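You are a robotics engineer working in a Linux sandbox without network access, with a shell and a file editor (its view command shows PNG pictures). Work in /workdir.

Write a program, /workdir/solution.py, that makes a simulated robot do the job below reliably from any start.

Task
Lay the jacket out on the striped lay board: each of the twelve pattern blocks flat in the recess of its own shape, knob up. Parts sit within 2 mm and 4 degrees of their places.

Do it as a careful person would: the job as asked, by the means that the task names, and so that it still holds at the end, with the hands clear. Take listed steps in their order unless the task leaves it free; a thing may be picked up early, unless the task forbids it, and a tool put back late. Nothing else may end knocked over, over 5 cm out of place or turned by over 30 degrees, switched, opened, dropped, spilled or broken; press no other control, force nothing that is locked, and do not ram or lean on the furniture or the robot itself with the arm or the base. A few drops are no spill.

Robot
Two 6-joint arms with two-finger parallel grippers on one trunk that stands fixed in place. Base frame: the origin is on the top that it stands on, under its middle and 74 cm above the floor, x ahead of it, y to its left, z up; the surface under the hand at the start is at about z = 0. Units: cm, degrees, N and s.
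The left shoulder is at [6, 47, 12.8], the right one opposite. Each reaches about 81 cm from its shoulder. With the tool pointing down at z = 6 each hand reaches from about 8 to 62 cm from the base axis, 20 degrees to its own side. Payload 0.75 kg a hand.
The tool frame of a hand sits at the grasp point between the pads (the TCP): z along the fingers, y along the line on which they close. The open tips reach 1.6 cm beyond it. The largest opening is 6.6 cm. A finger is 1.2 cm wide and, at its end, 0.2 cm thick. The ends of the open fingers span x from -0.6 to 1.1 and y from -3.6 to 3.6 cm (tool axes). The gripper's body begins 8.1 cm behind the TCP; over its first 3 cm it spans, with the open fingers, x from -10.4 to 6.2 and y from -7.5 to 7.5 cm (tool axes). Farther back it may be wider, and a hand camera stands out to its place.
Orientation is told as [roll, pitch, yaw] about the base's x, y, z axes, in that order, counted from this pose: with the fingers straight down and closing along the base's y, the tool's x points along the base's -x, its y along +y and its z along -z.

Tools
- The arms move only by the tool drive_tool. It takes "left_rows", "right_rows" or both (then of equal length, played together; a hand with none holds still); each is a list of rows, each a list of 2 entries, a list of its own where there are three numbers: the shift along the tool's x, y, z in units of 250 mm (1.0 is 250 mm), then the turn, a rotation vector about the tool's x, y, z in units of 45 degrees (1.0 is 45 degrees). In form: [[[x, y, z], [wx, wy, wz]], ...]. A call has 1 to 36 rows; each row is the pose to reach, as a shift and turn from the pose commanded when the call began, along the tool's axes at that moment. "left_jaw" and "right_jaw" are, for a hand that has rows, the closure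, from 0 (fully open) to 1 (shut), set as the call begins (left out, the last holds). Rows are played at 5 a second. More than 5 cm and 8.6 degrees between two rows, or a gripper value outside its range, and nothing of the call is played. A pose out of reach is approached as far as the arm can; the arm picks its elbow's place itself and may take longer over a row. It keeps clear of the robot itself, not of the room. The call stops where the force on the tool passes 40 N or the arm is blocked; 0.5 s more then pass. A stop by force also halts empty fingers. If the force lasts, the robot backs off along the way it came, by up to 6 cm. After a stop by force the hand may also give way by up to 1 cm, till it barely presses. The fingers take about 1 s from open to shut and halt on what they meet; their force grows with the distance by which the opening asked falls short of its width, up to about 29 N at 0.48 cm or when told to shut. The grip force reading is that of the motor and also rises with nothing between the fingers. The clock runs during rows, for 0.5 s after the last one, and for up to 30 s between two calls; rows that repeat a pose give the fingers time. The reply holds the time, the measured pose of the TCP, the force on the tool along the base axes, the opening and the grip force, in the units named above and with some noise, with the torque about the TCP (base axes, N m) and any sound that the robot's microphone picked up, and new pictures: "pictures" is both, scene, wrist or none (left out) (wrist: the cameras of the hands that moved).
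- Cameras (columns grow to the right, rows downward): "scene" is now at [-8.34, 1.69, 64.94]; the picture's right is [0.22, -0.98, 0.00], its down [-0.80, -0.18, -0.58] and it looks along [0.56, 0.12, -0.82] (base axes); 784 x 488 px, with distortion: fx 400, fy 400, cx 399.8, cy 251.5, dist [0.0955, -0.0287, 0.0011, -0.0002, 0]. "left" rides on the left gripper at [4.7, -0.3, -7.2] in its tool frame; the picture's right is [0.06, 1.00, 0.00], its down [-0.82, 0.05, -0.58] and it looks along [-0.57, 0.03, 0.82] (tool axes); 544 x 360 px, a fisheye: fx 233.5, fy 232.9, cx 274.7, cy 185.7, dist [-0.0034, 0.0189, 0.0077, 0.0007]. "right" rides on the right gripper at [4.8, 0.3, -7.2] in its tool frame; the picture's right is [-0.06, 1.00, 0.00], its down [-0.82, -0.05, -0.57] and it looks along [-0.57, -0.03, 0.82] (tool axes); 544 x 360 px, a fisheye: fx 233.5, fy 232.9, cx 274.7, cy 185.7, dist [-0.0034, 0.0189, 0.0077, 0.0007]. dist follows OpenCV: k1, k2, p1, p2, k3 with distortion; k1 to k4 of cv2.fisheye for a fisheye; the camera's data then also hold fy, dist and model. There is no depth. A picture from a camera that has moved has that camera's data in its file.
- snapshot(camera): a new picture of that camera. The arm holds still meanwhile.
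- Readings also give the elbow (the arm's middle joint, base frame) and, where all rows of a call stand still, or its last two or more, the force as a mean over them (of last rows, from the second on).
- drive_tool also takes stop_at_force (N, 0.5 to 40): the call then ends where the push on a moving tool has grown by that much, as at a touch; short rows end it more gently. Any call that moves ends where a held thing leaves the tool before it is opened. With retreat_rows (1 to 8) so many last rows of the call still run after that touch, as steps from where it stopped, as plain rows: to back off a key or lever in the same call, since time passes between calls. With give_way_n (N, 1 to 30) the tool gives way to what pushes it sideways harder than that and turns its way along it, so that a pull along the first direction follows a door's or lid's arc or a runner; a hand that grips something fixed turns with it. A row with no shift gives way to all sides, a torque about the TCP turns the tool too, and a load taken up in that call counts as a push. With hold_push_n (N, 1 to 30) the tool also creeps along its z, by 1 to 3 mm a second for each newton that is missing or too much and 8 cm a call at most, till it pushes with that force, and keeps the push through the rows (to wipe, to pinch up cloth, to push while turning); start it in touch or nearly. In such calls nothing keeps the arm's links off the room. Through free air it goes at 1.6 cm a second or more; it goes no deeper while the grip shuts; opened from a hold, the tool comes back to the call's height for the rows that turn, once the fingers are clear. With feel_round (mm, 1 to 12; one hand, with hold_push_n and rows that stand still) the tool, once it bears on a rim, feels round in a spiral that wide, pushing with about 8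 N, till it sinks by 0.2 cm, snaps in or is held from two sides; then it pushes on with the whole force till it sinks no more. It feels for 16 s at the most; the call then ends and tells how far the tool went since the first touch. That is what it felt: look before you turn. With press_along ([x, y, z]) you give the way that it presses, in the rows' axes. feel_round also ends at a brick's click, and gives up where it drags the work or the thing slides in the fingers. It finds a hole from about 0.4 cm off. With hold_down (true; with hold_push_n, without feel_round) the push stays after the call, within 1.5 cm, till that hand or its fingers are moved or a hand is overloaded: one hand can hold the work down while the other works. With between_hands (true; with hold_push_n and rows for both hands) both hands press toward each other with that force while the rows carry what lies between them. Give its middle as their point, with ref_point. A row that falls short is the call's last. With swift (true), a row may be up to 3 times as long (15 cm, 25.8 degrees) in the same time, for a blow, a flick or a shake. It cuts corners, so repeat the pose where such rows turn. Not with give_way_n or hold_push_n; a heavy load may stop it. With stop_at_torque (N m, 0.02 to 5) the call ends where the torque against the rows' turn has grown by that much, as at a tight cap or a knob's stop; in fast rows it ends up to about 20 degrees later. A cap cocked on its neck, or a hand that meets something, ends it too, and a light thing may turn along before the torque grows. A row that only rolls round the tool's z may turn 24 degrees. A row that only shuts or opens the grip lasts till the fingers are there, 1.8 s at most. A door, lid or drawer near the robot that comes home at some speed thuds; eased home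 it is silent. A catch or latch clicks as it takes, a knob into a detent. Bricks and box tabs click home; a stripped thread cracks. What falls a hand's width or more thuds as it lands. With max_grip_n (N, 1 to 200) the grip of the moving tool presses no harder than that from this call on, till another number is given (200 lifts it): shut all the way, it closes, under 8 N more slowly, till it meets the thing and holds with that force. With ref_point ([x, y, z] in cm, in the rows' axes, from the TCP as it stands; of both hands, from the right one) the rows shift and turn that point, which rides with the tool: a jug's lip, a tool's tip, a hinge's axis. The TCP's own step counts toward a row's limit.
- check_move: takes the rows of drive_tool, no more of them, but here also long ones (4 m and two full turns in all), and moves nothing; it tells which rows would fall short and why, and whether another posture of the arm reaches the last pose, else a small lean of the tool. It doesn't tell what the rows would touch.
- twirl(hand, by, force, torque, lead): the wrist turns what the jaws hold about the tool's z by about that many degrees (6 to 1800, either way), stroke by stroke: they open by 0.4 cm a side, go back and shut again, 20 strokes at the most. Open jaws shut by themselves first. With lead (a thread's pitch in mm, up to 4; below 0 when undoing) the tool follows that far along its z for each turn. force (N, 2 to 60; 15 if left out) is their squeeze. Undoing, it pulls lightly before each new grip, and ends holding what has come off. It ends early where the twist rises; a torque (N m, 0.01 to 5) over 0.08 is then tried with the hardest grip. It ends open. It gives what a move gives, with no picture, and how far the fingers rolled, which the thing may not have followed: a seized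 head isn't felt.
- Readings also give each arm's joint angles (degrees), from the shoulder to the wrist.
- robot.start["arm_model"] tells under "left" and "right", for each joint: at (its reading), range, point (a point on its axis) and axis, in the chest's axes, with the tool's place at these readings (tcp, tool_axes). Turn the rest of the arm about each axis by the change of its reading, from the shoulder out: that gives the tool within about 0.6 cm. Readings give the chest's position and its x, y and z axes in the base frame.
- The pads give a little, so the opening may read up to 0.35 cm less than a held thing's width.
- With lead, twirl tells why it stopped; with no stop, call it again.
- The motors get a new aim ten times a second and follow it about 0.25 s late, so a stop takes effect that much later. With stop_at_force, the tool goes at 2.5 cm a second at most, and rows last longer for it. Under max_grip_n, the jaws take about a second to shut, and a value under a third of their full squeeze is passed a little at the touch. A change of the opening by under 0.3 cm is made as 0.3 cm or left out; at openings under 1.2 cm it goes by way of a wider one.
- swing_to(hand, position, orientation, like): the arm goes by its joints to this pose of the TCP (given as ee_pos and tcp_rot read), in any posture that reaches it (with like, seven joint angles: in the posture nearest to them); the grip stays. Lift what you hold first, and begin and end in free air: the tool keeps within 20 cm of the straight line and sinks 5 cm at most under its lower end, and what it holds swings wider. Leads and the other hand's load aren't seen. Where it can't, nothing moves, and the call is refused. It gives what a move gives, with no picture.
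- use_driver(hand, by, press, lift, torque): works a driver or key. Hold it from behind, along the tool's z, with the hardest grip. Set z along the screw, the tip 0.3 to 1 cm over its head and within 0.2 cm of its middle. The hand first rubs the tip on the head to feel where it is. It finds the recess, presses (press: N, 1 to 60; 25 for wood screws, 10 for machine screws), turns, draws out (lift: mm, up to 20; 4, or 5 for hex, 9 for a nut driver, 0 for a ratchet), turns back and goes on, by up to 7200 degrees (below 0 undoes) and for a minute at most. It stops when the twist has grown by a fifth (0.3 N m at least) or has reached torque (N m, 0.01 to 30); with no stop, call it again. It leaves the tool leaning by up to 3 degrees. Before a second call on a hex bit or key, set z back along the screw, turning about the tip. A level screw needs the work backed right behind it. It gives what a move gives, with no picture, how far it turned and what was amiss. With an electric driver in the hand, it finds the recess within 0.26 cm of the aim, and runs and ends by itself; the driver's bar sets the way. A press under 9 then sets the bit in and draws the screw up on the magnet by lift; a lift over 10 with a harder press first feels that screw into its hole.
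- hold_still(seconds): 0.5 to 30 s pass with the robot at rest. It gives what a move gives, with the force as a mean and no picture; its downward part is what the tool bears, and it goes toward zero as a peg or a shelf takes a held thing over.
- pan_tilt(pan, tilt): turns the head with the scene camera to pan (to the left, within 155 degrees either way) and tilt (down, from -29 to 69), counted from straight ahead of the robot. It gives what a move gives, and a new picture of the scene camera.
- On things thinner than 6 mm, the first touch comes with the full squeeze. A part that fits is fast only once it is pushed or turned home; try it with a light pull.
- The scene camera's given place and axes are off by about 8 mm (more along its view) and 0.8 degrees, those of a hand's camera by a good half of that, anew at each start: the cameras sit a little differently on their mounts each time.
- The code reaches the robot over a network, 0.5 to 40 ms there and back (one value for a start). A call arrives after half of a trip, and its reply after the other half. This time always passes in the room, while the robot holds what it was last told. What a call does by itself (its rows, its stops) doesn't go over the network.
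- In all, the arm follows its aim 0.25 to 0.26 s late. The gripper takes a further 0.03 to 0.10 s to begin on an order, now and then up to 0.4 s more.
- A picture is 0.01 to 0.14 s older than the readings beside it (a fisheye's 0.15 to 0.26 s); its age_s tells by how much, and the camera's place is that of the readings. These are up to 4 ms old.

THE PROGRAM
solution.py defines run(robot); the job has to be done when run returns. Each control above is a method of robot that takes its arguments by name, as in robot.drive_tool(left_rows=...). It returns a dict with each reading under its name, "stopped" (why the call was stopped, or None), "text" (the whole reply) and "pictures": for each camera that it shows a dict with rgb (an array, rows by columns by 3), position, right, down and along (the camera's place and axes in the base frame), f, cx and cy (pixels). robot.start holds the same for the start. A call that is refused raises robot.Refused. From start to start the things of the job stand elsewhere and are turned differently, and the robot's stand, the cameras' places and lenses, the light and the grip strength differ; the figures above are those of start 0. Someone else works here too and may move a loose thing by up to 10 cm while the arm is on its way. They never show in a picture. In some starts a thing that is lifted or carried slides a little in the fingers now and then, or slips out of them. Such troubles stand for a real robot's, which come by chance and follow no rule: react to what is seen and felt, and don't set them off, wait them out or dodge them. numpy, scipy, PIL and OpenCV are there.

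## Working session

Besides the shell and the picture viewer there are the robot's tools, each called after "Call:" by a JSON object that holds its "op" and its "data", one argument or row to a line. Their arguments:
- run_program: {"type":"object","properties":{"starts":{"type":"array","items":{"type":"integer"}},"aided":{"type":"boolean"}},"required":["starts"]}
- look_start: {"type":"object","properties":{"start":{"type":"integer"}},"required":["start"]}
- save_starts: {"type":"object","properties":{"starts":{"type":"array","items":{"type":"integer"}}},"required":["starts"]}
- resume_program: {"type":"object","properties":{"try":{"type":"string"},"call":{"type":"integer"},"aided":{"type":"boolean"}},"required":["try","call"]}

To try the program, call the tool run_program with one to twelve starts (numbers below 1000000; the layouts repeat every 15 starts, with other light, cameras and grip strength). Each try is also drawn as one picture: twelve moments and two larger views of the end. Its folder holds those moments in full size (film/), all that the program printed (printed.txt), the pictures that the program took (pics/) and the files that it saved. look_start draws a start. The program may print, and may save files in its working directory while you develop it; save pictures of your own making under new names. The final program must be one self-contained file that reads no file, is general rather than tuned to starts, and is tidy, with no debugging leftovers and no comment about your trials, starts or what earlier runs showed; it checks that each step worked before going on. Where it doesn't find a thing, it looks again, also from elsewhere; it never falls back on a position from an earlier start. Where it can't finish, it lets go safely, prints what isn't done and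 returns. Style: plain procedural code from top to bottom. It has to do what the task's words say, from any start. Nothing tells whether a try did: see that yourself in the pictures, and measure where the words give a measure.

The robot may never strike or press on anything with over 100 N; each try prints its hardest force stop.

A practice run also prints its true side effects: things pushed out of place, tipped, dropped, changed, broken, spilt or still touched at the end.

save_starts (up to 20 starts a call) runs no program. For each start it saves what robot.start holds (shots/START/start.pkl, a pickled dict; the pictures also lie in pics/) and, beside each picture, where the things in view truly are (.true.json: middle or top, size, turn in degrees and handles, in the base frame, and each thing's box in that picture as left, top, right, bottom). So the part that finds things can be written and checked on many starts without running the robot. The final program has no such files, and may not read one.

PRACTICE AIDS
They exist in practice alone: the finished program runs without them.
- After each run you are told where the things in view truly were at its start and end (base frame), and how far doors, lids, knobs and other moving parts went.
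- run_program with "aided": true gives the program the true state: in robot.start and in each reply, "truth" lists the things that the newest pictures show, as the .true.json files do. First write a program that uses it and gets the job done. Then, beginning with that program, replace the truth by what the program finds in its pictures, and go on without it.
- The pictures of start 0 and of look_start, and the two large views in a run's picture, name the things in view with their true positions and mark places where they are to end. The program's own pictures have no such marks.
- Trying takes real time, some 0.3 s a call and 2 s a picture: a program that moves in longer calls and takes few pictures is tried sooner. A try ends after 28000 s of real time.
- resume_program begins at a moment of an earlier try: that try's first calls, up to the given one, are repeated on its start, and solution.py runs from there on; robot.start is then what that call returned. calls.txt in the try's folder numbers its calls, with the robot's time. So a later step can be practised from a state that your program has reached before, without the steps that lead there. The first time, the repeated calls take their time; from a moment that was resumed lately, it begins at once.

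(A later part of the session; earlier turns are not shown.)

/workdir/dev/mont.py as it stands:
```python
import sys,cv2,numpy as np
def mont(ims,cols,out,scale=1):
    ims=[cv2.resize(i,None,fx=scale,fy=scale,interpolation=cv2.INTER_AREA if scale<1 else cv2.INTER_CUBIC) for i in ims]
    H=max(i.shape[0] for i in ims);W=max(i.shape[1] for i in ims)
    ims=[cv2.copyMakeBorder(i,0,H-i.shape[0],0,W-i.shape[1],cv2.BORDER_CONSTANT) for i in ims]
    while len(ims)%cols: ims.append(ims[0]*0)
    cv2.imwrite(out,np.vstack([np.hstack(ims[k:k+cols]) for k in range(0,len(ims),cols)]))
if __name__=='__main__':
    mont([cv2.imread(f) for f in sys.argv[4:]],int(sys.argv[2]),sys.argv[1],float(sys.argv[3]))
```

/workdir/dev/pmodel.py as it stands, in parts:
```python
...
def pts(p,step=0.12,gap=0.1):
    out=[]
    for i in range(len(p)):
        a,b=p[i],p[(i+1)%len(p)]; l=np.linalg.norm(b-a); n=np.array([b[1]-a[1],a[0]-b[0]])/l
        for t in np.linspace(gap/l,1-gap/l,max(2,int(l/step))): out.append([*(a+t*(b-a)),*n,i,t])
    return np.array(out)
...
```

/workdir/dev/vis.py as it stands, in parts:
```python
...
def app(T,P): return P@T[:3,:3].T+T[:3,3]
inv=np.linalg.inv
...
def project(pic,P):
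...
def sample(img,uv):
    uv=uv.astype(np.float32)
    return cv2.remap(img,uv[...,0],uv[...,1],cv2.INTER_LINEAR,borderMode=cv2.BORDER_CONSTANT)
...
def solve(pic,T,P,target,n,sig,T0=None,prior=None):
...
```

View /workdir/v/a.png

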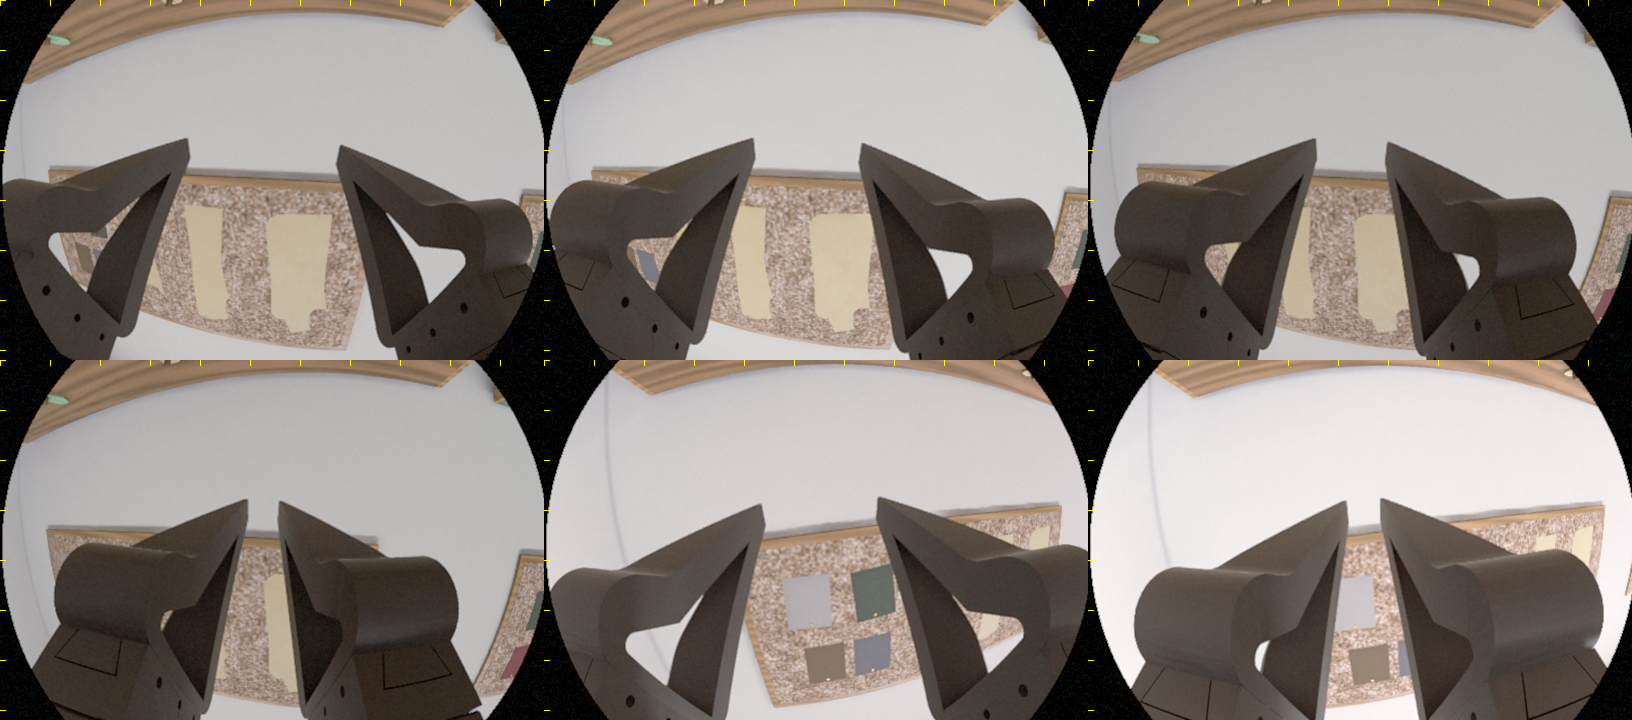

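```bash
cd /workdir && cat > dev/t4.py <<'E'
import sys,warnings; sys.path.insert(0,'/workdir/dev'); warnings.simplefilter('ignore')
from base import *
from vis import *
from pmodel import pts
np.set_printoptions(precision=2,suppress=True,linewidth=220)
SHP,REC,DEPTH=pickle.load(open('dev/pm.pkl','rb'))
polys,_,_,VV,OK=pickle.load(open('dev/bm.pkl','rb'))
W={}
for h in ('left','right'):
    c=[];b=[]
    for hh,d,T in VV:
        if hh!=h: continue
        pic=d['pictures'][h]; im=pic['rgb'].astype(np.float32)
        P=np.array([[*r[2],-.65] for r in REC]); uv=project(pic,app(T,P))[None]; s=sample(im,uv)[0]; s=s[(s.min(1)>100)]
        c.append(s)
        P=np.array([[x,y,0] for x in (11.5,12,17.8,18.3) for y in np.arange(-12,12,1.)]); uv=project(pic,app(T,P))[None]; s=sample(im,uv)[0]; b.append(s[(s[:,2]>s[:,0]+5)])
    c=np.vstack(c); W[h]=np.median(c.mean(1,keepdims=True)/c,0); print(h,W[h],np.percentile(c*W[h],[5,50,95],axis=0),'blue',np.percentile(np.vstack(b)*W[h],[5,50,95],axis=0))
V=pickle.load(open('dev/km.pkl','rb'))
acc={}
for v in V:
    if v['sc']<.6: continue
    pic,T=v['pic'],v['T']; im=pic['rgb'].astype(np.float32)*W[v['h']].astype(np.float32); S=pts(SHP[v['k']],.2); P=np.c_[S[:,:2]*[v['m'],1],0*S[:,0]]; N=np.c_[S[:,2:4]*[v['m'],1],0*S[:,0]]
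    c=inv(T)[:3,3]; vis=np.sum((c-P)*N,1)/c[2]>.35
    g='green' if v['i'] in (2,4,6,10) else 'tan'
    for name,Q in ((g,P-.35*N),('side'+g,(P-.067*N+[0,0,-.4])[vis]),('table',P+1.2*N+[0,0,-.9]),('knob',np.array([[0,0,1.8],[0,0,1.]]))):
        if len(Q):
            s=sample(im,project(pic,app(T,Q))[None])[0]; acc.setdefault(name,[]).append(s[s.max(1)>45])
for k,a in acc.items():
    a=np.vstack(a); l=np.log(a+8); print(k,np.median(a,0),'G',np.percentile(a[:,1],[5,50,95]),'G/R',np.percentile(l[:,1]-l[:,0],[5,50,95]),'G/B',np.percentile(l[:,1]-l[:,2],[5,50,95]),'Ft',np.percentile(a@[-.25,1,-.7],[5,50,95]),'Fg',np.percentile(a@[-.55,1,-.4],[5,50,95]))
E
python3 dev/t4.py; python3 -c "import cv2,scipy,numpy,sys;print(cv2.__version__,scipy.__version__,numpy.__version__,sys.version)"
```

```text
left [0.98 1.   1.01] [[129.02 129.33 133.08]
 [171.29 171.09 170.76]
 [192.87 192.38 193.42]] blue [[ 47.77  48.73  59.89]
 [ 74.82  77.29  97.8 ]
 [106.24 112.7  141.53]]
right [0.98 1.01 1.01] [[162.86 163.51 164.33]
 [215.49 214.99 215.31]
 [246.73 246.85 247.44]] blue [[ 49.84  50.47  59.49]
 [ 77.57  80.34 102.04]
 [125.5  132.54 171.07]]
green [114.87 162.33 127.96] G [109.8  162.33 198.61] G/R [0.22 0.34 0.36] G/B [0.18 0.24 0.3 ] Ft [30.45 43.61 52.9 ] Fg [28.81 47.63 57.39]
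table [102.21  77.88  57.33] G [ 49.53  77.88 124.77] G/R [-0.3  -0.26 -0.18] G/B [0.06 0.27 0.37] Ft [ 3.99 10.57 16.42] Fg [-6.11 -1.96 -0.36]
knob [76.71 56.71 40.18] G [ 36.59  56.71 172.76] G/R [-0.4  -0.32 -0.1 ] G/B [0.07 0.28 0.42] Ft [ 2.54  7.33 30.91] Fg [-6.69 -4.19 13.95]
sidegreen [92.88 76.06 51.05] G [58.45 76.06 89.99] G/R [-0.23 -0.2  -0.15] G/B [0.25 0.36 0.43] Ft [14.23 15.93 18.08] Fg [2.49 3.94 5.24]
tan [174.87 158.78 121.04] G [ 94.46 158.78 210.27] G/R [-0.17 -0.1  -0.06] G/B [0.15 0.26 0.34] Ft [18.69 28.66 35.85] Fg [ 5.36 13.44 18.35]
sidetan [88.74 72.32 49.06] G [ 42.03  72.32 101.37] G/R [-0.24 -0.18 -0.14] G/B [0.13 0.34 0.43] Ft [ 4.52 16.16 19.38] Fg [0.53 3.93 6.39]
4.12.0 1.16.1 2.3.5 3.13.15 (main, Aug  5 2026, 12:25:43) [GCC 15.3.0]
```

```bash
mkdir -p /workdir/src && cd /workdir && cat > src/1_model.py <<'E'
"""Lays the twelve pattern blocks of the jacket into the recesses of the lay board.

The head camera finds the board and the blocks. Each arm is calibrated against the board
with its hand camera. Then block after block is looked at closely, taken by its knob,
lined up over its recess, eased in and checked.

Lengths are in cm and angles in radians. A pose is a 4 x 4 matrix. A block's frame lies at
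the foot of its knob and the board's frame in the middle of its top, both with z upward.
"""
import cv2
import numpy as np
from scipy.optimize import least_squares
from scipy.spatial.transform import Rotation

DEG = np.pi / 180
inv = np.linalg.inv
norm = np.linalg.norm

# ---------------------------------------------------------------- the things of the job

BOARD_HALF = np.array([19.0, 13.5])
BOARD_TOP = 2.3
RECESS_DEPTH = 0.65
RECESS_PLAY = 0.067
PLATE = 0.9
KNOB_RADIUS = 0.6
KNOB_HEIGHT = 1.8

# Outlines about the knob, counterclockwise.
OUTLINES = {
    "forepart": [(-6.86, -1.77), (-6.46, -2.57), (-5.48, -2.97), (0.65, -2.77), (5.3, -2.98),
                 (6.13, -2.48), (6.25, -1.49), (7.33, -1.09), (8.64, -0.79), (7.94, 1.62),
                 (6.52, 1.33), (5.13, 1.43), (4.35, 2.01), (4.44, 3.22), (1.62, 2.82),
                 (-0.83, 2.82), (-6.86, 3.22)],
    "backpart": [(-7.89, -0.52), (-7.6, -1.12), (-7.48, -2.12), (-3.36, -2.12), (1.61, -1.83),
                 (7.6, -2.11), (7.6, 2.28), (1.59, 1.79), (-0.88, 1.99), (-3.38, 2.48),
                 (-4.0, 1.99), (-5.38, 1.79), (-7.09, 2.08)],
    "sleeve": [(-4.48, 2.02), (-5.58, 1.33), (-6.09, 0.32), (-5.99, -0.49), (-5.19, -1.5),
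               (-3.98, -2.18), (0.98, -2.09), (6.2, -1.29), (6.5, 1.62), (1.0, 1.72),
               (-3.49, 2.41)],
    "undersleeve": [(-5.06, -0.85), (0.21, -1.44), (5.53, -1.43), (4.85, -0.57), (4.34, 0.46),
                    (4.44, 1.56), (-0.07, 1.16), (-5.27, 1.46)],
    "collar": [(-4.59, -0.77), (-3.41, -1.37), (-1.46, -0.98), (0.04, -0.85), (1.41, -0.96),
               (3.44, -1.36), (4.6, -0.77), (4.0, 1.03), (0.0, 1.23), (-4.0, 1.03)],
    "belt": [(-4.0, 0.0), (-3.1, -1.0), (3.1, -1.0), (4.0, 0.0), (3.1, 1.0), (-3.1, 1.0)],
    "pocket": [(-2.04, -1.8), (1.35, -1.8), (1.86, -1.5), (2.17, -1.0), (2.17, 1.0),
               (1.86, 1.5), (1.35, 1.8), (-2.04, 1.8)],
}

# The recesses: paint and shape of the block, whether the shape is mirrored, where its knob
# lies on the board, and the turns (degrees) in which it fits.
RECESSES = [
    ("tan", "forepart", False, (-10.871, -9.508), (0,)),
    ("green", "forepart", True, (-9.092, 9.223), (0,)),
    ("green", "backpart", False, (-9.836, -3.291), (0,)),
    ("tan", "backpart", True, (-10.126, 2.882), (0,)),
    ("tan", "sleeve", False, (4.79, -10.298), (0,)),
    ("green", "sleeve", True, (5.198, 10.03), (0,)),
    ("green", "undersleeve", False, (4.058, -5.459), (0,)),
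    ("tan", "undersleeve", True, (4.328, 5.307), (0,)),
    ("tan", "collar", False, (3.591, -1.542), (0,)),
    ("tan", "belt", False, (3.19, 1.673), (0, 180)),
    ("tan", "pocket", False, (14.713, 3.572), (0,)),
    ("tan", "pocket", False, (14.835, -3.602), (180,)),
]

# ---------------------------------------------------------------- the robot

SIDES = {"left": 1, "right": -1}
SHOULDER = np.array([6.0, 47.0, 12.8])
UPPER_ARM, FOREARM, HAND = 30.586, 30.006, 19.974
ELBOW_CRANK = 11.22 * DEG
JOINT_LOW = np.array([-170, -90, 6, -95, -100, -168]) * DEG
JOINT_HIGH = np.array([170, 80, 160, 95, 122, 168]) * DEG
FULL_OPENING = 6.6

# A hand camera on its mount: its place, and its right, down and along, in the tool frame.
MOUNTS = {
    "left": ([4.76, -0.31, -7.15], [[0.061, 0.9981, -0.0006], [-0.8172, 0.0496, -0.5743],
                                    [-0.5731, 0.0355, 0.8187]]),
    "right": ([4.72, 0.29, -7.17], [[-0.0587, 0.9983, -0.0008], [-0.8169, -0.0485, -0.5748],
                                    [-0.5738, -0.0331, 0.8183]]),
}
FISHEYE_RADIUS = 260

# A finger as the hand camera sees it, in the tool frame with the jaws shut: its sharp
# edges (ridge, tip, inner edge), and a rough outline of all that it hides.
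FINGER_EDGES = [((1.39, 1.37, -1.16), (0.9, 0.22, 1.34)), ((0.6, 0, 1.6), (0.05, 0, 1.6)),
                ((-0.29, 0.04, 1.22), (-1.69, 0.43, -2.61))]
FINGER_SHADOW = [(0.85, 0, 1.6), (0.85, 0.1, 1.6), (1.45, 1.5, -1.4), (3.05, 0.9, -4.6),
                 (3.05, 2.5, -4.6), (3.05, 4.5, -4.6), (3.05, 12, -4.6), (-3, 12, -7.5),
                 (-3, 0.6, -7), (-1.86, 0.48, -3.1), (-0.15, 0, 1.6)]


# ---------------------------------------------------------------- geometry

def make_pose(rotation, position):
    pose = np.eye(4)
    pose[:3, :3] = rotation
    pose[:3, 3] = position
    return pose


def from_motion(motion):
    """The pose of a shift (three numbers) and a rotation vector (three more)."""
    return make_pose(Rotation.from_rotvec(motion[3:]).as_matrix(), motion[:3])


def to_motion(pose):
    return np.r_[pose[:3, 3], Rotation.from_matrix(pose[:3, :3]).as_rotvec()]


def level_pose(x, y, z, yaw=0.0):
    c, s = np.cos(yaw), np.sin(yaw)
    return np.array([[c, -s, 0, x], [s, c, 0, y], [0, 0, 1, z], [0, 0, 0, 1.0]])


def pitched(angle):
    c, s = np.cos(angle), np.sin(angle)
    return np.array([[c, 0, s, 0], [0, 1, 0, 0], [-s, 0, c, 0], [0, 0, 0, 1.0]])


def raised(pose, height):
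    return level_pose(0, 0, height) @ pose


def yaw_of(pose):
    return np.arctan2(pose[1, 0], pose[0, 0])


def tilt_of(pose):
    return np.arccos(np.clip(abs(pose[2, 2]), 0, 1))


def wrapped(angle):
    return (angle + np.pi) % (2 * np.pi) - np.pi


def placed(pose, points):
    return np.asarray(points) @ pose[:3, :3].T + pose[:3, 3]


def at_height(points, z):
    return np.c_[points[:, :2], np.broadcast_to(z, len(points))]


def ramp(value, low, high):
    return np.clip((value - low) / (high - low), 0, 1)


def grown(outline, margin):
    along = np.roll(outline, -1, 0) - outline
    after = np.c_[along[:, 1], -along[:, 0]] / norm(along, axis=1)[:, None]
    before = np.roll(after, 1, 0)
    return outline + margin * (after + before) / (1 + np.sum(after * before, 1))[:, None]


def edge_points(outline, step):
    """Points along an outline, clear of its corners, and their outward normals."""
    points, normals = [], []
    for start, end in zip(outline, np.roll(outline, -1, 0)):
        length = norm(end - start)
        along = (end - start) / length
        for distance in np.linspace(0.12, length - 0.12, max(2, int(length / step))):
            points.append([*(start + distance * along), 0])
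            normals.append([along[1], -along[0], 0])
    return np.array(points), np.array(normals)


def build_seats():
    """One entry for each recess. The block that belongs in it is called its kind."""
    seats = []
    for paint, shape, mirrored, (x, y), turns in RECESSES:
        outline = np.array(OUTLINES[shape])
        if mirrored:
            outline = outline[::-1] * [-1, 1]
        kind = {"name": f"{paint} {shape}", "paint": paint, "outline": outline,
                "edge": edge_points(outline, 0.15), "radius": norm(outline, axis=1).max()}
        poses = [level_pose(x, y, PLATE - RECESS_DEPTH, turn * DEG) for turn in turns]
        recess = placed(poses[0], at_height(grown(outline, RECESS_PLAY), 0))[:, :2]
        seats.append({"kind": kind, "poses": poses, "recess": recess,
                      "edge": edge_points(recess, 0.25), "block": None})
    return seats
E
cat > src/2_vision.py <<'E'


# ---------------------------------------------------------------- pictures

def project(view, points):
    """The pixels of points that are given in the camera's frame."""
    k = view["dist"]
    x, y, z = points[..., 0], points[..., 1], points[..., 2]
    if view["model"] == "fisheye":
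        radius = np.hypot(x, y) + 1e-9
        angle = np.minimum(np.arctan2(radius, z), 1.6)
        a2 = angle * angle
        scale = angle * (1 + a2 * (k[0] + a2 * (k[1] + a2 * (k[2] + a2 * k[3])))) / radius
        u, v = x * scale, y * scale
    else:
        x, y = x / np.maximum(z, 1e-3), y / np.maximum(z, 1e-3)
        r2 = np.minimum(x * x + y * y, 3)
        scale = 1 + r2 * (k[0] + r2 * (k[1] + r2 * k[4]))
        u = x * scale + 2 * k[2] * x * y + k[3] * (r2 + 2 * x * x)
        v = y * scale + 2 * k[3] * x * y + k[2] * (r2 + 2 * y * y)
    pixels = np.stack([u * view["f"] + view["cx"], v * view["fy"] + view["cy"]], -1)
    return np.clip(pixels, -5000, 5000)


def pixels_of(view, pose, points):
    """The pixels of points of a thing whose pose in the base frame is given."""
    return project(view, placed(inv(view["camera"]) @ pose, points))


def sample(image, pixels):
    grid = np.atleast_2d(pixels[..., 0]), np.atleast_2d(pixels[..., 1])
    values = cv2.remap(image, *(axis.astype(np.float32) for axis in grid), cv2.INTER_LINEAR)
    return values.reshape(pixels.shape[:-1] + image.shape[2:])


def make_view(picture, camera, balance):
    """A picture with its camera's pose, the maps to search in and the mask of clear sight."""
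    colour = cv2.GaussianBlur(picture["rgb"].astype(np.float32), (0, 0), 0.6)
    colour *= np.float32(balance)
    red, green, blue = np.moveaxis(np.log(cv2.GaussianBlur(colour, (0, 0), 0.5) + 8), 2, 0)
    greenish = ramp(green - red, 0.06, 0.18) * ramp(colour[..., 1], 45, 70)
    tan = (ramp(green - red + 0.35 * (green - blue), -0.115, -0.065) * (1 - greenish)
           * ramp(green - blue, 0.06, 0.12) * ramp(colour[..., 1], 70, 95))
    clear = np.ones(tan.shape, np.float32)
    if picture["model"] == "fisheye":
        rows, columns = np.indices(tan.shape)
        clear[np.hypot(columns - picture["cx"], rows - picture["cy"]) > FISHEYE_RADIUS] = 0
    return dict(picture, camera=camera, colour=colour, clear=clear, tan=tan, green=greenish,
                bright=colour[..., 1].copy(), white=colour.min(2),
                blue=colour[..., 2] - colour[..., 0])


def hide(view, pixels, margin):
    """Takes a polygon of the picture out of the mask of clear sight."""
    polygon = [np.round(pixels).astype(np.int32)]
    cv2.fillPoly(view["clear"], polygon, 0)
    cv2.polylines(view["clear"], polygon, True, 0, 2 * margin + 1)


def finger_points(points, opening, side):
    return (np.array(points) + [0, opening / 2, 0]) * [1, side, 1]


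def hide_fingers(view, tool, opening):
    for side in (1, -1):
        hide(view, pixels_of(view, tool, finger_points(FINGER_SHADOW, opening, side)), 3)


def hide_knob(view, pose):
    angles = np.arange(0, 360, 30) * DEG
    ring = KNOB_RADIUS * np.c_[np.cos(angles), np.sin(angles)]
    pixels = pixels_of(view, pose, np.vstack([at_height(ring, 0), at_height(ring, KNOB_HEIGHT)]))
    hide(view, cv2.convexHull(pixels.astype(np.float32))[:, 0], 1)


def without_block(view, kind, pose):
    """A copy of the view in which what that block covers is masked."""
    view = dict(view, clear=view["clear"].copy())
    for z in (0, -PLATE / 2, -PLATE):
        hide(view, pixels_of(view, pose, at_height(kind["edge"][0][::3], z)), 2)
    hide_knob(view, pose)
    return view


# ---------------------------------------------------------------- fitting edges

def make_edges(points, normals, feature, step, paint=None):
    """Model edges across which a map of the view falls outward by at least that step."""
    return {"points": points, "normals": normals, "feature": feature, "step": step,
            "paint": paint}


def edge_pixels(view, pose, edges):
    """Where the edges lie in the picture, and their outward normals there."""
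    points, normals = edges["points"], edges["normals"]
    along = edges.get("along", np.cross([0, 0, 1], normals))
    pixels = pixels_of(view, pose, points)
    tangent = pixels_of(view, pose, points + 0.01 * along) - pixels
    across = np.c_[-tangent[:, 1], tangent[:, 0]] / (norm(tangent, axis=1)[:, None] + 1e-12)
    outward = np.sum((pixels_of(view, pose, points + 0.01 * normals) - pixels) * across, 1)
    return pixels, across * np.sign(outward)[:, None]


def match_edges(view, pose, edges, reach):
    """Seeks each edge point across its edge. Also tells how many of them are in sight."""
    pixels, across = edge_pixels(view, pose, edges)
    steps = np.arange(-reach - 1.5, reach + 1.6, 0.5)
    line = pixels[:, None] + steps[:, None] * across[:, None]
    profile, clear = sample(view[edges["feature"]], line), sample(view["clear"], line) > 0.99
    fall = (profile[:, :-4] - profile[:, 4:]) * (clear[:, :-4] & clear[:, 4:])
    steps = steps[2:-2]
    best = np.clip((fall * (1 - 0.5 * (steps / (reach + 1)) ** 2)).argmax(1), 1, len(steps) - 2)
    before, peak, after = (fall[np.arange(len(best)), best + k] for k in (-1, 0, 1))
    curve = np.minimum(before - 2 * peak + after, -1e-6)
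    offset = steps[best] + 0.5 * np.clip(0.5 * (before - after) / curve, -1, 1)
    target = pixels + offset[:, None] * across
    middle = clear.shape[1] // 2
    in_sight = clear[:, middle - 3] & clear[:, middle + 3]
    found = in_sight & (peak > edges["step"]) & (before > 0) & (after > 0)
    if edges["paint"]:
        found &= sample(view[edges["paint"]], target - 2 * across) > 0.3
    return edges["points"][found], target[found], across[found], in_sight.sum()


def fit_pose(view, pose, groups, reaches, expected, spread):
    """Moves a pose till its edges lie on those of the picture.

    It is held near the expected pose; spread is the doubt about that, along and about the
    thing's own axes. The result holds the pose, how many edge points agree with it, their
    share of those in sight, and the information (inverse covariance) that they give.
    """
    prior = np.diag(1 / np.asarray(spread, float) ** 2)
    for reach in reaches:
        matches = [match_edges(view, pose, edges, reach) for edges in groups
                   if len(edges["points"])]
        points, targets, across = (np.vstack([m[k] for m in matches]) for k in range(3))
        noise = max(0.4, reach / 5)
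        for _ in range(3):
            pixels = pixels_of(view, pose, points)
            miss = np.sum((targets - pixels) * across, 1)
            slope = np.stack([np.sum((pixels_of(view, pose, points + 1e-4 * axis) - pixels)
                                     * across, 1) / 1e-4 for axis in np.eye(3)], 1)
            jacobian = np.c_[slope, np.cross(points, slope)]
            weight = 0.15 / (noise ** 2 + miss ** 2)
            information = jacobian.T @ (jacobian * weight[:, None])
            pull = jacobian.T @ (miss * weight) - prior @ to_motion(inv(expected) @ pose)
            pose = pose @ from_motion(np.linalg.solve(information + prior, pull))
    agreeing = int(np.sum(np.abs(miss) < 0.8))
    return {"pose": pose, "count": agreeing, "information": information,
            "share": agreeing / max(1, sum(m[3] for m in matches))}


def fit_fingers(view, opening):
    """The pose of the fingers in a hand camera's picture, fitted near the base frame."""
    view = dict(view, dark=-np.log(view["colour"].max(2) + 25))
    points, along, normals = [], [], []
    for side in (1, -1):
        for (start, end), outward in zip(FINGER_EDGES, ((1, 1, 0), (0, -1, 0), (0, -1, 0))):
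            start, end = finger_points([start, end], opening, side)
            line = np.linspace(start, end, int(4 + 6 * norm(end - start)))
            points += list(line)
            along += [end - start] * len(line)
            normals += [np.multiply(outward, [1, side, 1])] * len(line)
    edges = dict(make_edges(np.array(points), np.array(normals), "dark", 0.2),
                 along=np.array(along))
    across = edge_pixels(view, np.eye(4), edges)[1]
    shifts = np.mgrid[-1.5:1.51:0.125, -1.5:1.51:0.125, -0.9:0.91:0.3].reshape(3, -1).T
    pixels = pixels_of(view, np.eye(4), edges["points"] + shifts[:, None])
    contrast = sample(view["dark"], pixels - 3 * across) - sample(view["dark"], pixels + 3 * across)
    start = level_pose(*shifts[np.minimum(contrast, 0.6).mean(1).argmax()])
    return fit_pose(view, start, [edges], (6, 4, 3, 2, 2), np.eye(4), [0.5] * 3 + [0.5 * DEG] * 3)


def board_edges(view, board, seats):
    """What shows of the board: floors of empty recesses, seated blocks and the far rim."""
    eye = placed(inv(board), view["camera"][:3, 3])
    points, normals = edge_points(BOARD_HALF * [(-1, -1), (1, -1), (1, 1), (-1, 1)], 0.3)
    far = np.sum((eye - points) * normals, 1) < -0.5
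    groups = [make_edges(points[far], normals[far], "blue", 9)]
    for seat in seats:
        if seat["block"] is None:
            points, normals = seat["edge"]
            wall_shows = np.sum((eye - points) * normals, 1) < 0
            points = at_height(points, np.where(wall_shows, -RECESS_DEPTH, 0))
            edges = make_edges(points, normals, "white", 14)
        else:
            points, normals = (part[::2] for part in seat["kind"]["edge"])
            edges = make_edges(placed(seat["block"], points), normals @ seat["block"][:3, :3].T,
                               "bright", 14, seat["kind"]["paint"])
        steep = norm(eye[:2] - edges["points"][:, :2], axis=1) < 2.2 * eye[2]
        groups.append(dict(edges, points=edges["points"][steep], normals=edges["normals"][steep]))
    return groups


def fit_board(view, board, seats, reaches, spread):
    return fit_pose(view, board, board_edges(view, board, seats), reaches, board, spread)


def fit_block(view, kind, pose, spread, reaches=(8, 6, 4), expected=None):
    """Fits a block's top face: first to the patch of its paint, then to the sharp edge."""
    expected = pose if expected is None else expected
    view = dict(view, clear=view["clear"].copy())
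    hide_knob(view, pose)
    if reaches:
        rough = make_edges(*kind["edge"], kind["paint"], 0.25)
        pose = fit_pose(view, pose, [rough], reaches, expected, spread)["pose"]
    sharp = make_edges(*kind["edge"], "bright", 9, kind["paint"])
    return fit_pose(view, pose, [sharp], (3, 2, 2), expected, spread)


# ---------------------------------------------------------------- finding things

def plan_view(view, image, corner, size, z, cell):
    """An image of the view, drawn onto a level plane: rows go along y and columns along x."""
    x, y = np.meshgrid(*(low + cell * np.arange(int(length / cell))
                         for low, length in zip(corner, size)))
    return sample(image, pixels_of(view, np.eye(4), np.stack([x, y, np.full_like(x, z)], -1)))


def stencil(outlines, yaw, half, cell):
    """The outlines, turned and filled, in a square image of 2 * half + 1 cells."""
    image = np.zeros((8 * half + 4, 8 * half + 4), np.float32)
    for outline in outlines:
        corners = placed(level_pose(0, 0, 0, yaw), at_height(outline, 0))[:, :2]
        corners = 4 * (corners / cell + half) + 1.5
        cv2.fillPoly(image, [np.round(16 * corners).astype(np.int32)], 1, shift=4)
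    return cv2.resize(image, (2 * half + 1, 2 * half + 1), interpolation=cv2.INTER_AREA)


def seek_board(view, seats):
    """The level pose at which the pattern of the recesses matches the picture best."""
    cell, half, corner = 0.5, 48, np.array([-35.0, -70.0])
    image = plan_view(view, view["white"], corner, (130, 140), BOARD_TOP - 0.3, cell)
    image = np.clip(image - cv2.GaussianBlur(image, (0, 0), 6), -30, 30)
    best = -np.inf
    for yaw in np.arange(0, 360, 3) * DEG:
        pattern = stencil([seat["recess"] for seat in seats], yaw, half, cell)
        pattern -= cv2.GaussianBlur(pattern, (0, 0), 6)
        _, score, _, at = cv2.minMaxLoc(cv2.matchTemplate(image, pattern, cv2.TM_CCORR))
        if score > best:
            best, pose = score, level_pose(*(corner + cell * np.add(at, half)), BOARD_TOP, yaw)
    return pose


def white_balance(view, board, seats):
    """The gains that make the floors of the empty recesses grey."""
    middles = np.array([seat["poses"][0][:3, 3] for seat in seats if seat["block"] is None])
    pixels = pixels_of(view, board, at_height(middles, -RECESS_DEPTH))
    floors = sample(view["rgb"].astype(np.float32), pixels)[sample(view["clear"], pixels) > 0.99]
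    floors = floors[floors.min(1) > 0.7 * floors.min(1).max(initial=0)]
    return np.median(floors.mean(1, keepdims=True) / floors, 0) if len(floors) else np.ones(3)


def match_outline(evidence, kind, around, cell, turns):
    """The best places of a block's outline near some cell of a map of its paint.

    The map is 1 on the paint, -1 off it and 0 where nothing shows. Gives (score, column,
    row, yaw) for each turn; a score of 1 is a block seen whole with bare ground around it.
    """
    half, slack = int((kind["radius"] + 1) / cell), int(around[2] / cell)
    side = 2 * (half + slack) + 1
    patch = cv2.getRectSubPix(np.pad(evidence, 1), (side, side), (around[0] + 1.0, around[1] + 1.0))
    patterns = kind.setdefault("patterns", {})
    matches = []
    for turn in turns:
        if (turn, cell) not in patterns:
            inside = stencil([kind["outline"]], turn * DEG, half, cell)
            ring = stencil([grown(kind["outline"], 0.7)], turn * DEG, half, cell) - inside
            inside -= cv2.circle(0 * inside, (half, half), int(0.8 / cell), 1, -1) * inside
            patterns[turn, cell] = 0.5 * (inside / inside.sum() - ring / ring.sum())
        scores = cv2.matchTemplate(patch, patterns[turn, cell], cv2.TM_CCORR)
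        _, score, _, at = cv2.minMaxLoc(scores)
        matches.append((score, around[0] + at[0] - slack, around[1] + at[1] - slack, turn * DEG))
    return matches


def seek_blocks(view, kinds, corner, size, z, cell):
    """Candidates for blocks of these kinds that lie level at height z, the best first."""
    clear = plan_view(view, view["clear"], corner, size, z, cell)
    found = []
    for paint in sorted({kind["paint"] for kind in kinds}):
        painted = plan_view(view, view[paint], corner, size, z, cell) * clear
        joined = cv2.morphologyEx(np.uint8(painted > 0.5), cv2.MORPH_CLOSE, np.ones((3, 3)))
        _, _, boxes, middles = cv2.connectedComponentsWithStats(joined)
        for box, middle in zip(boxes[1:], middles[1:]):
            area = box[4] * cell ** 2
            for kind in kinds:
                own_area = cv2.contourArea(kind["outline"].astype(np.float32))
                if kind["paint"] != paint or not 0.3 * own_area < area < own_area + 150:
                    continue
                slack = 1.5 if 0.75 < area / own_area < 1.25 else 5
                matches = match_outline(2 * painted - clear, kind, (*np.round(middle), slack),
                                        cell, range(0, 360, 4))
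                for _ in range(2):
                    score, column, row, yaw = max(matches)
                    x, y = np.add(corner, (cell * column, cell * row))
                    found.append({"kind": kind, "pose": level_pose(x, y, z, yaw), "score": score})
                    matches = [m for m in matches if abs(wrapped(m[3] - yaw)) > 45 * DEG]
    return sorted(found, key=lambda block: -block["score"])
E
cat > dev/lib.py <<'E'
import sys,glob,json,pickle,time,warnings
warnings.simplefilter('ignore')
sys.path.insert(0,'/workdir/dev')
for f in sorted(glob.glob('/workdir/src/[0-9]*.py')): exec(compile(open(f).read(),f,'exec'))
from mont import mont
np.set_printoptions(precision=2,suppress=True,linewidth=220)
def rawcam(p): return make_pose(np.array([p['right'],p['down'],p['along']]).T,p['position'])
def draw(im,px,col,s=1):
    for u,v in px:
        if abs(u)<2000 and abs(v)<2000: cv2.circle(im,(int(((u+.5)*s-.5)*16),int(((v+.5)*s-.5)*16)),10,col,-1,cv2.LINE_AA,4)
def canvas(view,s=1):
    im=view['rgb'][...,::-1].astype(np.float32); im=im*(0.6+0.4*view['clear'][...,None]); im[...,2]+=(1-view['clear'])*25
    return cv2.resize(np.clip(im,0,255).astype(np.uint8),None,fx=s,fy=s,interpolation=cv2.INTER_CUBIC)
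E
cat > dev/t5.py <<'E'
exec(open('/workdir/dev/lib.py').read())
seats=build_seats(); kinds=[s['kind'] for s in seats[:11]]
ims=[]
for i in range(15):
    s=pickle.load(open(f'shots/{i}/start.pkl','rb')); p=s['pictures']['scene']; tr=json.load(open(f'shots/{i}/pics/000_scene.true.json'))
    tr=tr if isinstance(tr,list) else tr['things']
    t0=time.time(); v=make_view(p,rawcam(p),[1,1,1]); b=seek_board(v,seats); f=fit_board(v,b,seats,(5,4,3,2,2),[2,2,2,.03,.03,.06])
    bal=white_balance(v,f['pose'],seats); B=f['pose']; L=level_pose(B[0,3],B[1,3],BOARD_TOP,yaw_of(B)); t1=time.time()
    v=make_view(p,L@inv(B)@rawcam(p),bal)
    print(i,B[:3,3],'%.1f'%(yaw_of(B)/DEG),tr[0]['centre'],tr[0]['yaw'],f['count'],'%.2f'%f['share'],'tilt %.1f'%(tilt_of(B)/DEG),bal,'%.1f'%(t1-t0))
    c=seek_blocks(v,kinds,(-25,-65),(110,130),PLATE,.25); out=[]
    for k in c:
        if k['score']>.4 and all(norm(k['pose'][:2,3]-o['pose'][:2,3])>3 for o in out): out.append(k)
    im=canvas(v)
    for k in out: draw(im,pixels_of(v,k['pose'],k['kind']['edge'][0]),(0,0,255))
    txt=[]
    for k in out:
        t=min(tr[1:],key=lambda t:norm(np.array(t['centre'][:2])-k['pose'][:2,3]))
        txt.append('%s%s %.2f %.1f %d'%(k['kind']['name'][0]+k['kind']['name'].split()[1][:2],'' if t['name'].split()[0]==k['kind']['name'].split()[1] else '!!',k['score'],norm(np.array(t['centre'][:2])-k['pose'][:2,3]),wrapped(yaw_of(k['pose'])-t['yaw']*DEG)/DEG))
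    print('   ',len(out),'%.1fs'%(time.time()-t1),' | '.join(sorted(txt))); ims+=[im,np.dstack([0*v['tan'],255*v['green'],255*v['tan']]).astype(np.uint8)]
mont(ims[:2]+ims[6:8]+ims[26:28],2,'v/a.png')
E
python3 dev/t5.py
```

```text
0 [27.27  1.    3.05] -93.2 [27.0, 2.1, 1.2] -93.0 1586 0.97 tilt 0.8 [0.99 0.99 1.02] 0.3
    21 4.1s gba 0.82 1.1 -178 | gfo 0.90 2.0 -178 | gsl 0.85 1.0 0 | gun 0.69 0.7 -2 | gun!! 0.45 4.4 5 | gun!! 0.47 1.8 -11 | tba 0.67 1.0 2 | tbe 0.65 1.2 177 | tbe!! 0.43 33.1 176 | tbe!! 0.48 7.6 93 | tbe!! 0.50 3.1 178 | tco!! 0.57 1.6 13 | tfo 0.77 1.5 2 | tpo 0.65 1.2 -3 | tpo 0.66 1.0 175 | tpo!! 0.50 4.0 -94 | tpo!! 0.65 4.6 -178 | tsl 0.77 1.2 -178 | tsl!! 0.51 1.5 -166 | tun!! 0.55 4.8 -2 | tun!! 0.68 1.3 176
1 [27.81  3.37  3.24] -170.5 [28.1, 2.9, 1.2] -171.0 1628 0.98 tilt 0.4 [1.   1.   1.01] 0.3
    19 3.5s gfo 0.91 1.3 -180 | gsl 0.87 0.7 0 | gsl!! 0.70 0.9 -1 | gun 0.58 1.0 0 | tbe 0.76 0.8 -180 | tbe!! 0.47 4.5 2 | tbe!! 0.50 4.9 -180 | tfo 0.83 1.3 2 | tfo!! 0.65 1.6 -171 | tpo 0.69 0.7 176 | tpo!! 0.48 6.7 -94 | tpo!! 0.55 3.3 -21 | tpo!! 0.64 3.3 165 | tpo!! 0.65 4.4 -179 | tsl 0.76 0.4 -179 | tsl!! 0.53 1.9 8 | tun 0.71 0.7 -179 | tun!! 0.48 3.0 -162 | tun!! 0.68 0.7 178
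2 [26.84 -5.17  3.15] -0.3 [26.7, -6.2, 1.2] -1.0 1636 0.98 tilt 0.3 [0.98 1.01 1.01] 0.3
    17 2.7s gfo 0.89 1.7 179 | gsl 0.84 1.2 -1 | gun 0.74 1.6 1 | gun!! 0.44 6.5 15 | tba 0.77 1.6 -2 | tbe 0.58 1.8 -178 | tco 0.74 1.5 0 | tco!! 0.48 5.0 -2 | tfo 0.84 1.6 1 | tpo 0.71 1.6 178 | tpo!! 0.54 4.8 -98 | tpo!! 0.71 3.0 -174 | tsl 0.74 1.3 -178 | tsl!! 0.48 4.7 -117 | tun 0.79 1.1 -180 | tun!! 0.48 3.1 -158 | tun!! 0.50 3.7 -178
3 [31.85 14.88  3.15] -89.3 [32.0, 15.0, 1.2] -90.0 1583 0.97 tilt 0.2 [0.99 1.   1.01] 0.3
    24 3.8s gba 0.83 0.7 -178 | gfo 0.89 0.8 -178 | gsl 0.86 0.3 1 | gun 0.75 0.3 0 | gun!! 0.46 3.5 9 | gun!! 0.47 3.3 170 | gun!! 0.50 3.2 -14 | tba 0.78 0.3 3 | tbe 0.71 0.4 0 | tbe!! 0.49 3.3 -13 | tbe!! 0.51 4.1 178 | tco 0.72 0.6 1 | tfo 0.85 1.3 0 | tpo 0.68 0.7 173 | tpo 0.73 0.4 -180 | tpo!! 0.53 3.2 -97 | tpo!! 0.66 2.9 2 | tpo!! 0.67 4.0 -177 | tsl 0.76 0.8 -177 | tsl!! 0.42 2.7 31 | tsl!! 0.49 1.9 -168 | tun 0.71 0.8 -178 | tun!! 0.43 3.2 -79 | tun!! 0.50 4.2 0
4 [28.91 -5.96  3.55] 90.7 [29.4, -6.2, 1.2] 90.0 1594 0.98 tilt 0.9 [0.98 0.99 1.03] 0.3
    20 3.8s gba 0.81 0.8 -177 | gfo 0.88 0.4 -179 | gsl 0.81 0.5 3 | gun!! 0.45 3.8 -11 | gun!! 0.47 3.0 9 | gun!! 0.49 3.6 170 | tbe 0.56 1.0 174 | tbe!! 0.43 35.7 -96 | tbe!! 0.45 2.9 -13 | tco!! 0.55 4.2 -153 | tfo 0.72 1.3 0 | tfo!! 0.69 0.4 7 | tpo 0.63 1.4 87 | tpo!! 0.46 5.2 3 | tpo!! 0.49 6.4 0 | tpo!! 0.60 4.7 -172 | tsl 0.68 0.8 179 | tsl!! 0.50 2.4 -167 | tun 0.72 0.8 178 | tun!! 0.70 0.9 -178
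5 [32.04 -8.71  1.99] -84.9 [32.1, -8.3, 1.2] -84.0 1433 0.88 tilt 0.4 [0.98 1.   1.03] 0.3
    20 2.9s gba 0.82 0.6 178 | gfo 0.88 0.5 -178 | gsl 0.86 0.7 0 | gun 0.74 0.5 0 | gun!! 0.46 3.6 5 | gun!! 0.47 2.7 178 | gun!! 0.48 3.7 -14 | tba 0.69 0.7 0 | tbe 0.42 0.8 -179 | tbe!! 0.50 3.4 178 | tco 0.67 0.6 0 | tfo 0.79 1.3 0 | tpo 0.43 0.3 76 | tpo!! 0.49 6.3 0 | tpo!! 0.62 3.6 -2 | tpo!! 0.70 3.4 171 | tsl 0.70 0.7 -178 | tun 0.60 0.6 0 | tun!! 0.48 4.1 0 | tun!! 0.51 3.1 -163
6 [27.22 -4.58  3.1 ] 10.3 [27.2, -4.6, 1.2] 10.0 1642 0.99 tilt 0.4 [0.99 1.   1.02] 0.3
    18 3.0s gba 0.85 0.1 -180 | gfo 0.89 0.9 179 | gsl 0.86 0.3 0 | gun 0.69 0.3 1 | gun!! 0.44 3.3 3 | gun!! 0.45 3.2 -12 | gun!! 0.47 3.1 -180 | tfo 0.79 1.1 0 | tpo 0.53 0.5 -180 | tpo 0.69 0.2 -179 | tpo!! 0.44 6.5 83 | tpo!! 0.63 4.1 179 | tpo!! 0.71 2.7 174 | tsl 0.68 0.4 179 | tun 0.62 0.6 6 | tun!! 0.51 3.1 -165 | tun!! 0.55 4.3 0 | tun!! 0.67 0.1 179
7 [26.28 -3.5   1.59] -90.2 [27.0, -5.0, 1.2] -90.0 1598 0.98 tilt 1.0 [0.96 0.99 1.06] 0.3
    21 2.6s gba 0.88 1.6 -180 | gfo 0.90 2.3 -180 | gsl 0.83 1.8 2 | gun 0.72 1.9 -1 | gun!! 0.45 1.6 4 | gun!! 0.47 3.6 -16 | gun!! 0.49 4.7 -180 | tba 0.81 1.7 0 | tbe 0.77 1.5 -180 | tbe!! 0.51 5.2 176 | tco 0.70 1.6 0 | tco!! 0.45 4.3 177 | tfo 0.80 1.7 -2 | tpo 0.69 1.8 178 | tpo 0.75 1.8 -180 | tpo!! 0.49 5.0 -2 | tpo!! 0.54 2.0 -95 | tpo!! 0.58 2.2 -175 | tpo!! 0.66 2.9 -175 | tsl 0.82 1.6 -179 | tsl!! 0.49 3.9 -169
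8 [28.35 -3.78  2.45] -0.2 [27.8, -3.7, 1.2] 0.0 1639 0.98 tilt 0.3 [0.98 0.99 1.03] 0.3
    19 2.8s gfo 0.91 1.6 -180 | gsl 0.84 0.1 -1 | gun!! 0.54 3.0 -174 | gun!! 0.61 2.9 -2 | tba 0.84 0.6 0 | tbe 0.64 0.5 -180 | tbe!! 0.47 6.6 -88 | tco 0.73 0.6 -2 | tco!! 0.49 3.8 178 | tfo 0.82 0.6 -1 | tpo 0.46 0.6 -178 | tpo!! 0.52 4.3 -91 | tpo!! 0.63 4.1 1 | tpo!! 0.66 3.4 165 | tsl 0.74 0.6 -179 | tun 0.77 0.5 -179 | tun!! 0.48 3.1 -180 | tun!! 0.48 3.7 -161 | tun!! 0.54 3.6 -1
9 [27.38  7.46  1.84] -168.3 [28.5, 7.6, 1.2] -168.0 1614 0.97 tilt 1.0 [0.98 1.   1.02] 0.3
    22 4.1s gba 0.78 0.7 178 | gfo 0.83 1.5 -180 | gsl 0.85 1.8 0 | gun 0.64 1.9 0 | gun!! 0.47 3.5 5 | gun!! 0.51 2.4 -12 | tba 0.73 1.7 0 | tbe!! 0.44 41.3 104 | tbe!! 0.46 8.0 -86 | tbe!! 0.51 3.8 -180 | tco 0.69 1.3 -1 | tco!! 0.62 1.7 179 | tfo 0.86 2.3 0 | tpo 0.63 1.8 175 | tpo 0.68 1.4 177 | tpo!! 0.52 3.8 -92 | tpo!! 0.62 4.3 175 | tpo!! 0.66 3.3 -171 | tsl 0.82 1.1 -179 | tun 0.42 1.8 -4 | tun!! 0.48 2.5 -162 | tun!! 0.53 4.6 -3
10 [26.54 -5.3   3.91] 173.8 [26.7, -6.8, 1.2] 173.0 1604 0.96 tilt 0.5 [0.97 1.   1.03] 0.3
    21 4.0s gba 0.82 1.9 -180 | gfo 0.80 0.4 -179 | gsl 0.84 1.9 1 | gun!! 0.49 3.8 -3 | tba 0.68 2.1 3 | tbe!! 0.41 37.8 60 | tbe!! 0.42 33.9 60 | tco!! 0.40 35.5 -124 | tco!! 0.50 6.2 3 | tco!! 0.65 2.1 -176 | tfo 0.79 1.6 2 | tpo 0.59 1.8 -175 | tpo 0.61 2.3 17 | tpo!! 0.46 5.6 -89 | tpo!! 0.62 5.6 -172 | tsl 0.70 1.7 179 | tsl!! 0.50 4.0 -162 | tun 0.73 2.0 -180 | tun!! 0.49 1.5 3 | tun!! 0.53 2.5 2 | tun!! 0.69 2.0 -180
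11 [ 28.07 -13.09   2.34] -92.7 [29.8, -12.2, 1.2] -93.0 1598 0.98 tilt 0.2 [1.   0.99 1.01] 0.3
    23 4.8s gba 0.81 2.3 -178 | gfo 0.86 1.9 -180 | gsl 0.78 2.7 0 | gun 0.72 2.2 0 | gun!! 0.46 2.1 18 | gun!! 0.48 4.7 167 | gun!! 0.49 5.5 178 | tbe!! 0.44 1.0 -178 | tbe!! 0.47 2.2 163 | tco!! 0.65 2.0 -2 | tfo 0.60 2.6 2 | tfo!! 0.63 2.5 6 | tpo 0.62 2.5 171 | tpo 0.78 2.1 176 | tpo!! 0.45 8.2 -94 | tpo!! 0.61 5.2 84 | tpo!! 0.69 4.8 -173 | tsl 0.69 2.5 -179 | tsl!! 0.47 2.2 170 | tsl!! 0.50 2.8 170 | tsl!! 0.68 2.7 -174 | tun!! 0.40 27.2 -168 | tun!! 0.46 5.7 -2
12 [34.33  0.97  2.76] -79.5 [34.0, 1.4, 1.2] -79.0 1582 0.97 tilt 0.3 [0.95 1.   1.06] 0.3
    16 2.3s gba 0.83 0.8 179 | gfo 0.89 1.1 178 | gsl 0.82 0.6 -1 | gun!! 0.46 3.7 7 | gun!! 0.48 2.7 179 | gun!! 0.48 3.0 -17 | tba 0.80 0.5 0 | tbe!! 0.52 3.6 -179 | tco 0.65 0.8 2 | tfo 0.86 0.7 0 | tpo!! 0.63 3.6 -178 | tsl 0.75 0.9 -178 | tun 0.73 0.7 178 | tun!! 0.45 3.8 0 | tun!! 0.49 3.6 -162 | tun!! 0.55 3.5 -3
13 [39.64  1.25  2.03] -157.0 [39.4, 1.4, 1.2] -157.0 1489 0.97 tilt 0.1 [0.95 1.01 1.05] 0.3
    23 3.6s gba 0.90 0.1 -179 | gba!! 0.56 36.1 108 | gfo 0.47 41.5 103 | gfo 0.87 1.0 179 | gsl 0.85 0.5 -1 | gun 0.83 0.6 0 | gun!! 0.43 3.7 -159 | gun!! 0.47 3.3 -16 | gun!! 0.48 3.2 -3 | tba 0.85 0.4 2 | tbe 0.84 0.5 -179 | tbe!! 0.43 38.0 63 | tbe!! 0.47 5.2 -180 | tbe!! 0.52 4.0 2 | tco 0.81 0.4 0 | tco!! 0.46 4.3 176 | tfo 0.84 1.2 0 | tpo 0.83 0.4 179 | tpo 0.89 0.4 -178 | tpo!! 0.69 3.8 -172 | tsl 0.88 0.3 -180 | tun 0.80 0.3 -178 | tun!! 0.48 3.6 -178
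14 [26.69 16.38  2.86] -87.6 [27.2, 16.2, 1.2] -87.0 1598 0.98 tilt 0.3 [1.   0.99 1.01] 0.2
    22 3.1s gba 0.83 0.7 -180 | gfo 0.71 1.5 178 | gsl 0.87 0.8 0 | gun 0.68 1.1 0 | gun!! 0.46 3.4 7 | tba 0.84 1.2 0 | tbe 0.72 1.0 0 | tbe!! 0.48 3.0 -13 | tbe!! 0.48 7.6 -88 | tco 0.69 0.7 0 | tco!! 0.46 4.6 -180 | tco!! 0.49 4.8 -4 | tco!! 0.50 4.7 -180 | tfo 0.81 1.8 0 | tpo 0.64 1.1 -179 | tpo 0.69 1.0 176 | tpo!! 0.52 2.9 84 | tpo!! 0.63 4.4 178 | tpo!! 0.70 2.7 173 | tsl 0.70 0.5 178 | tun 0.73 0.9 -178 | tun!! 0.47 2.7 -163
```

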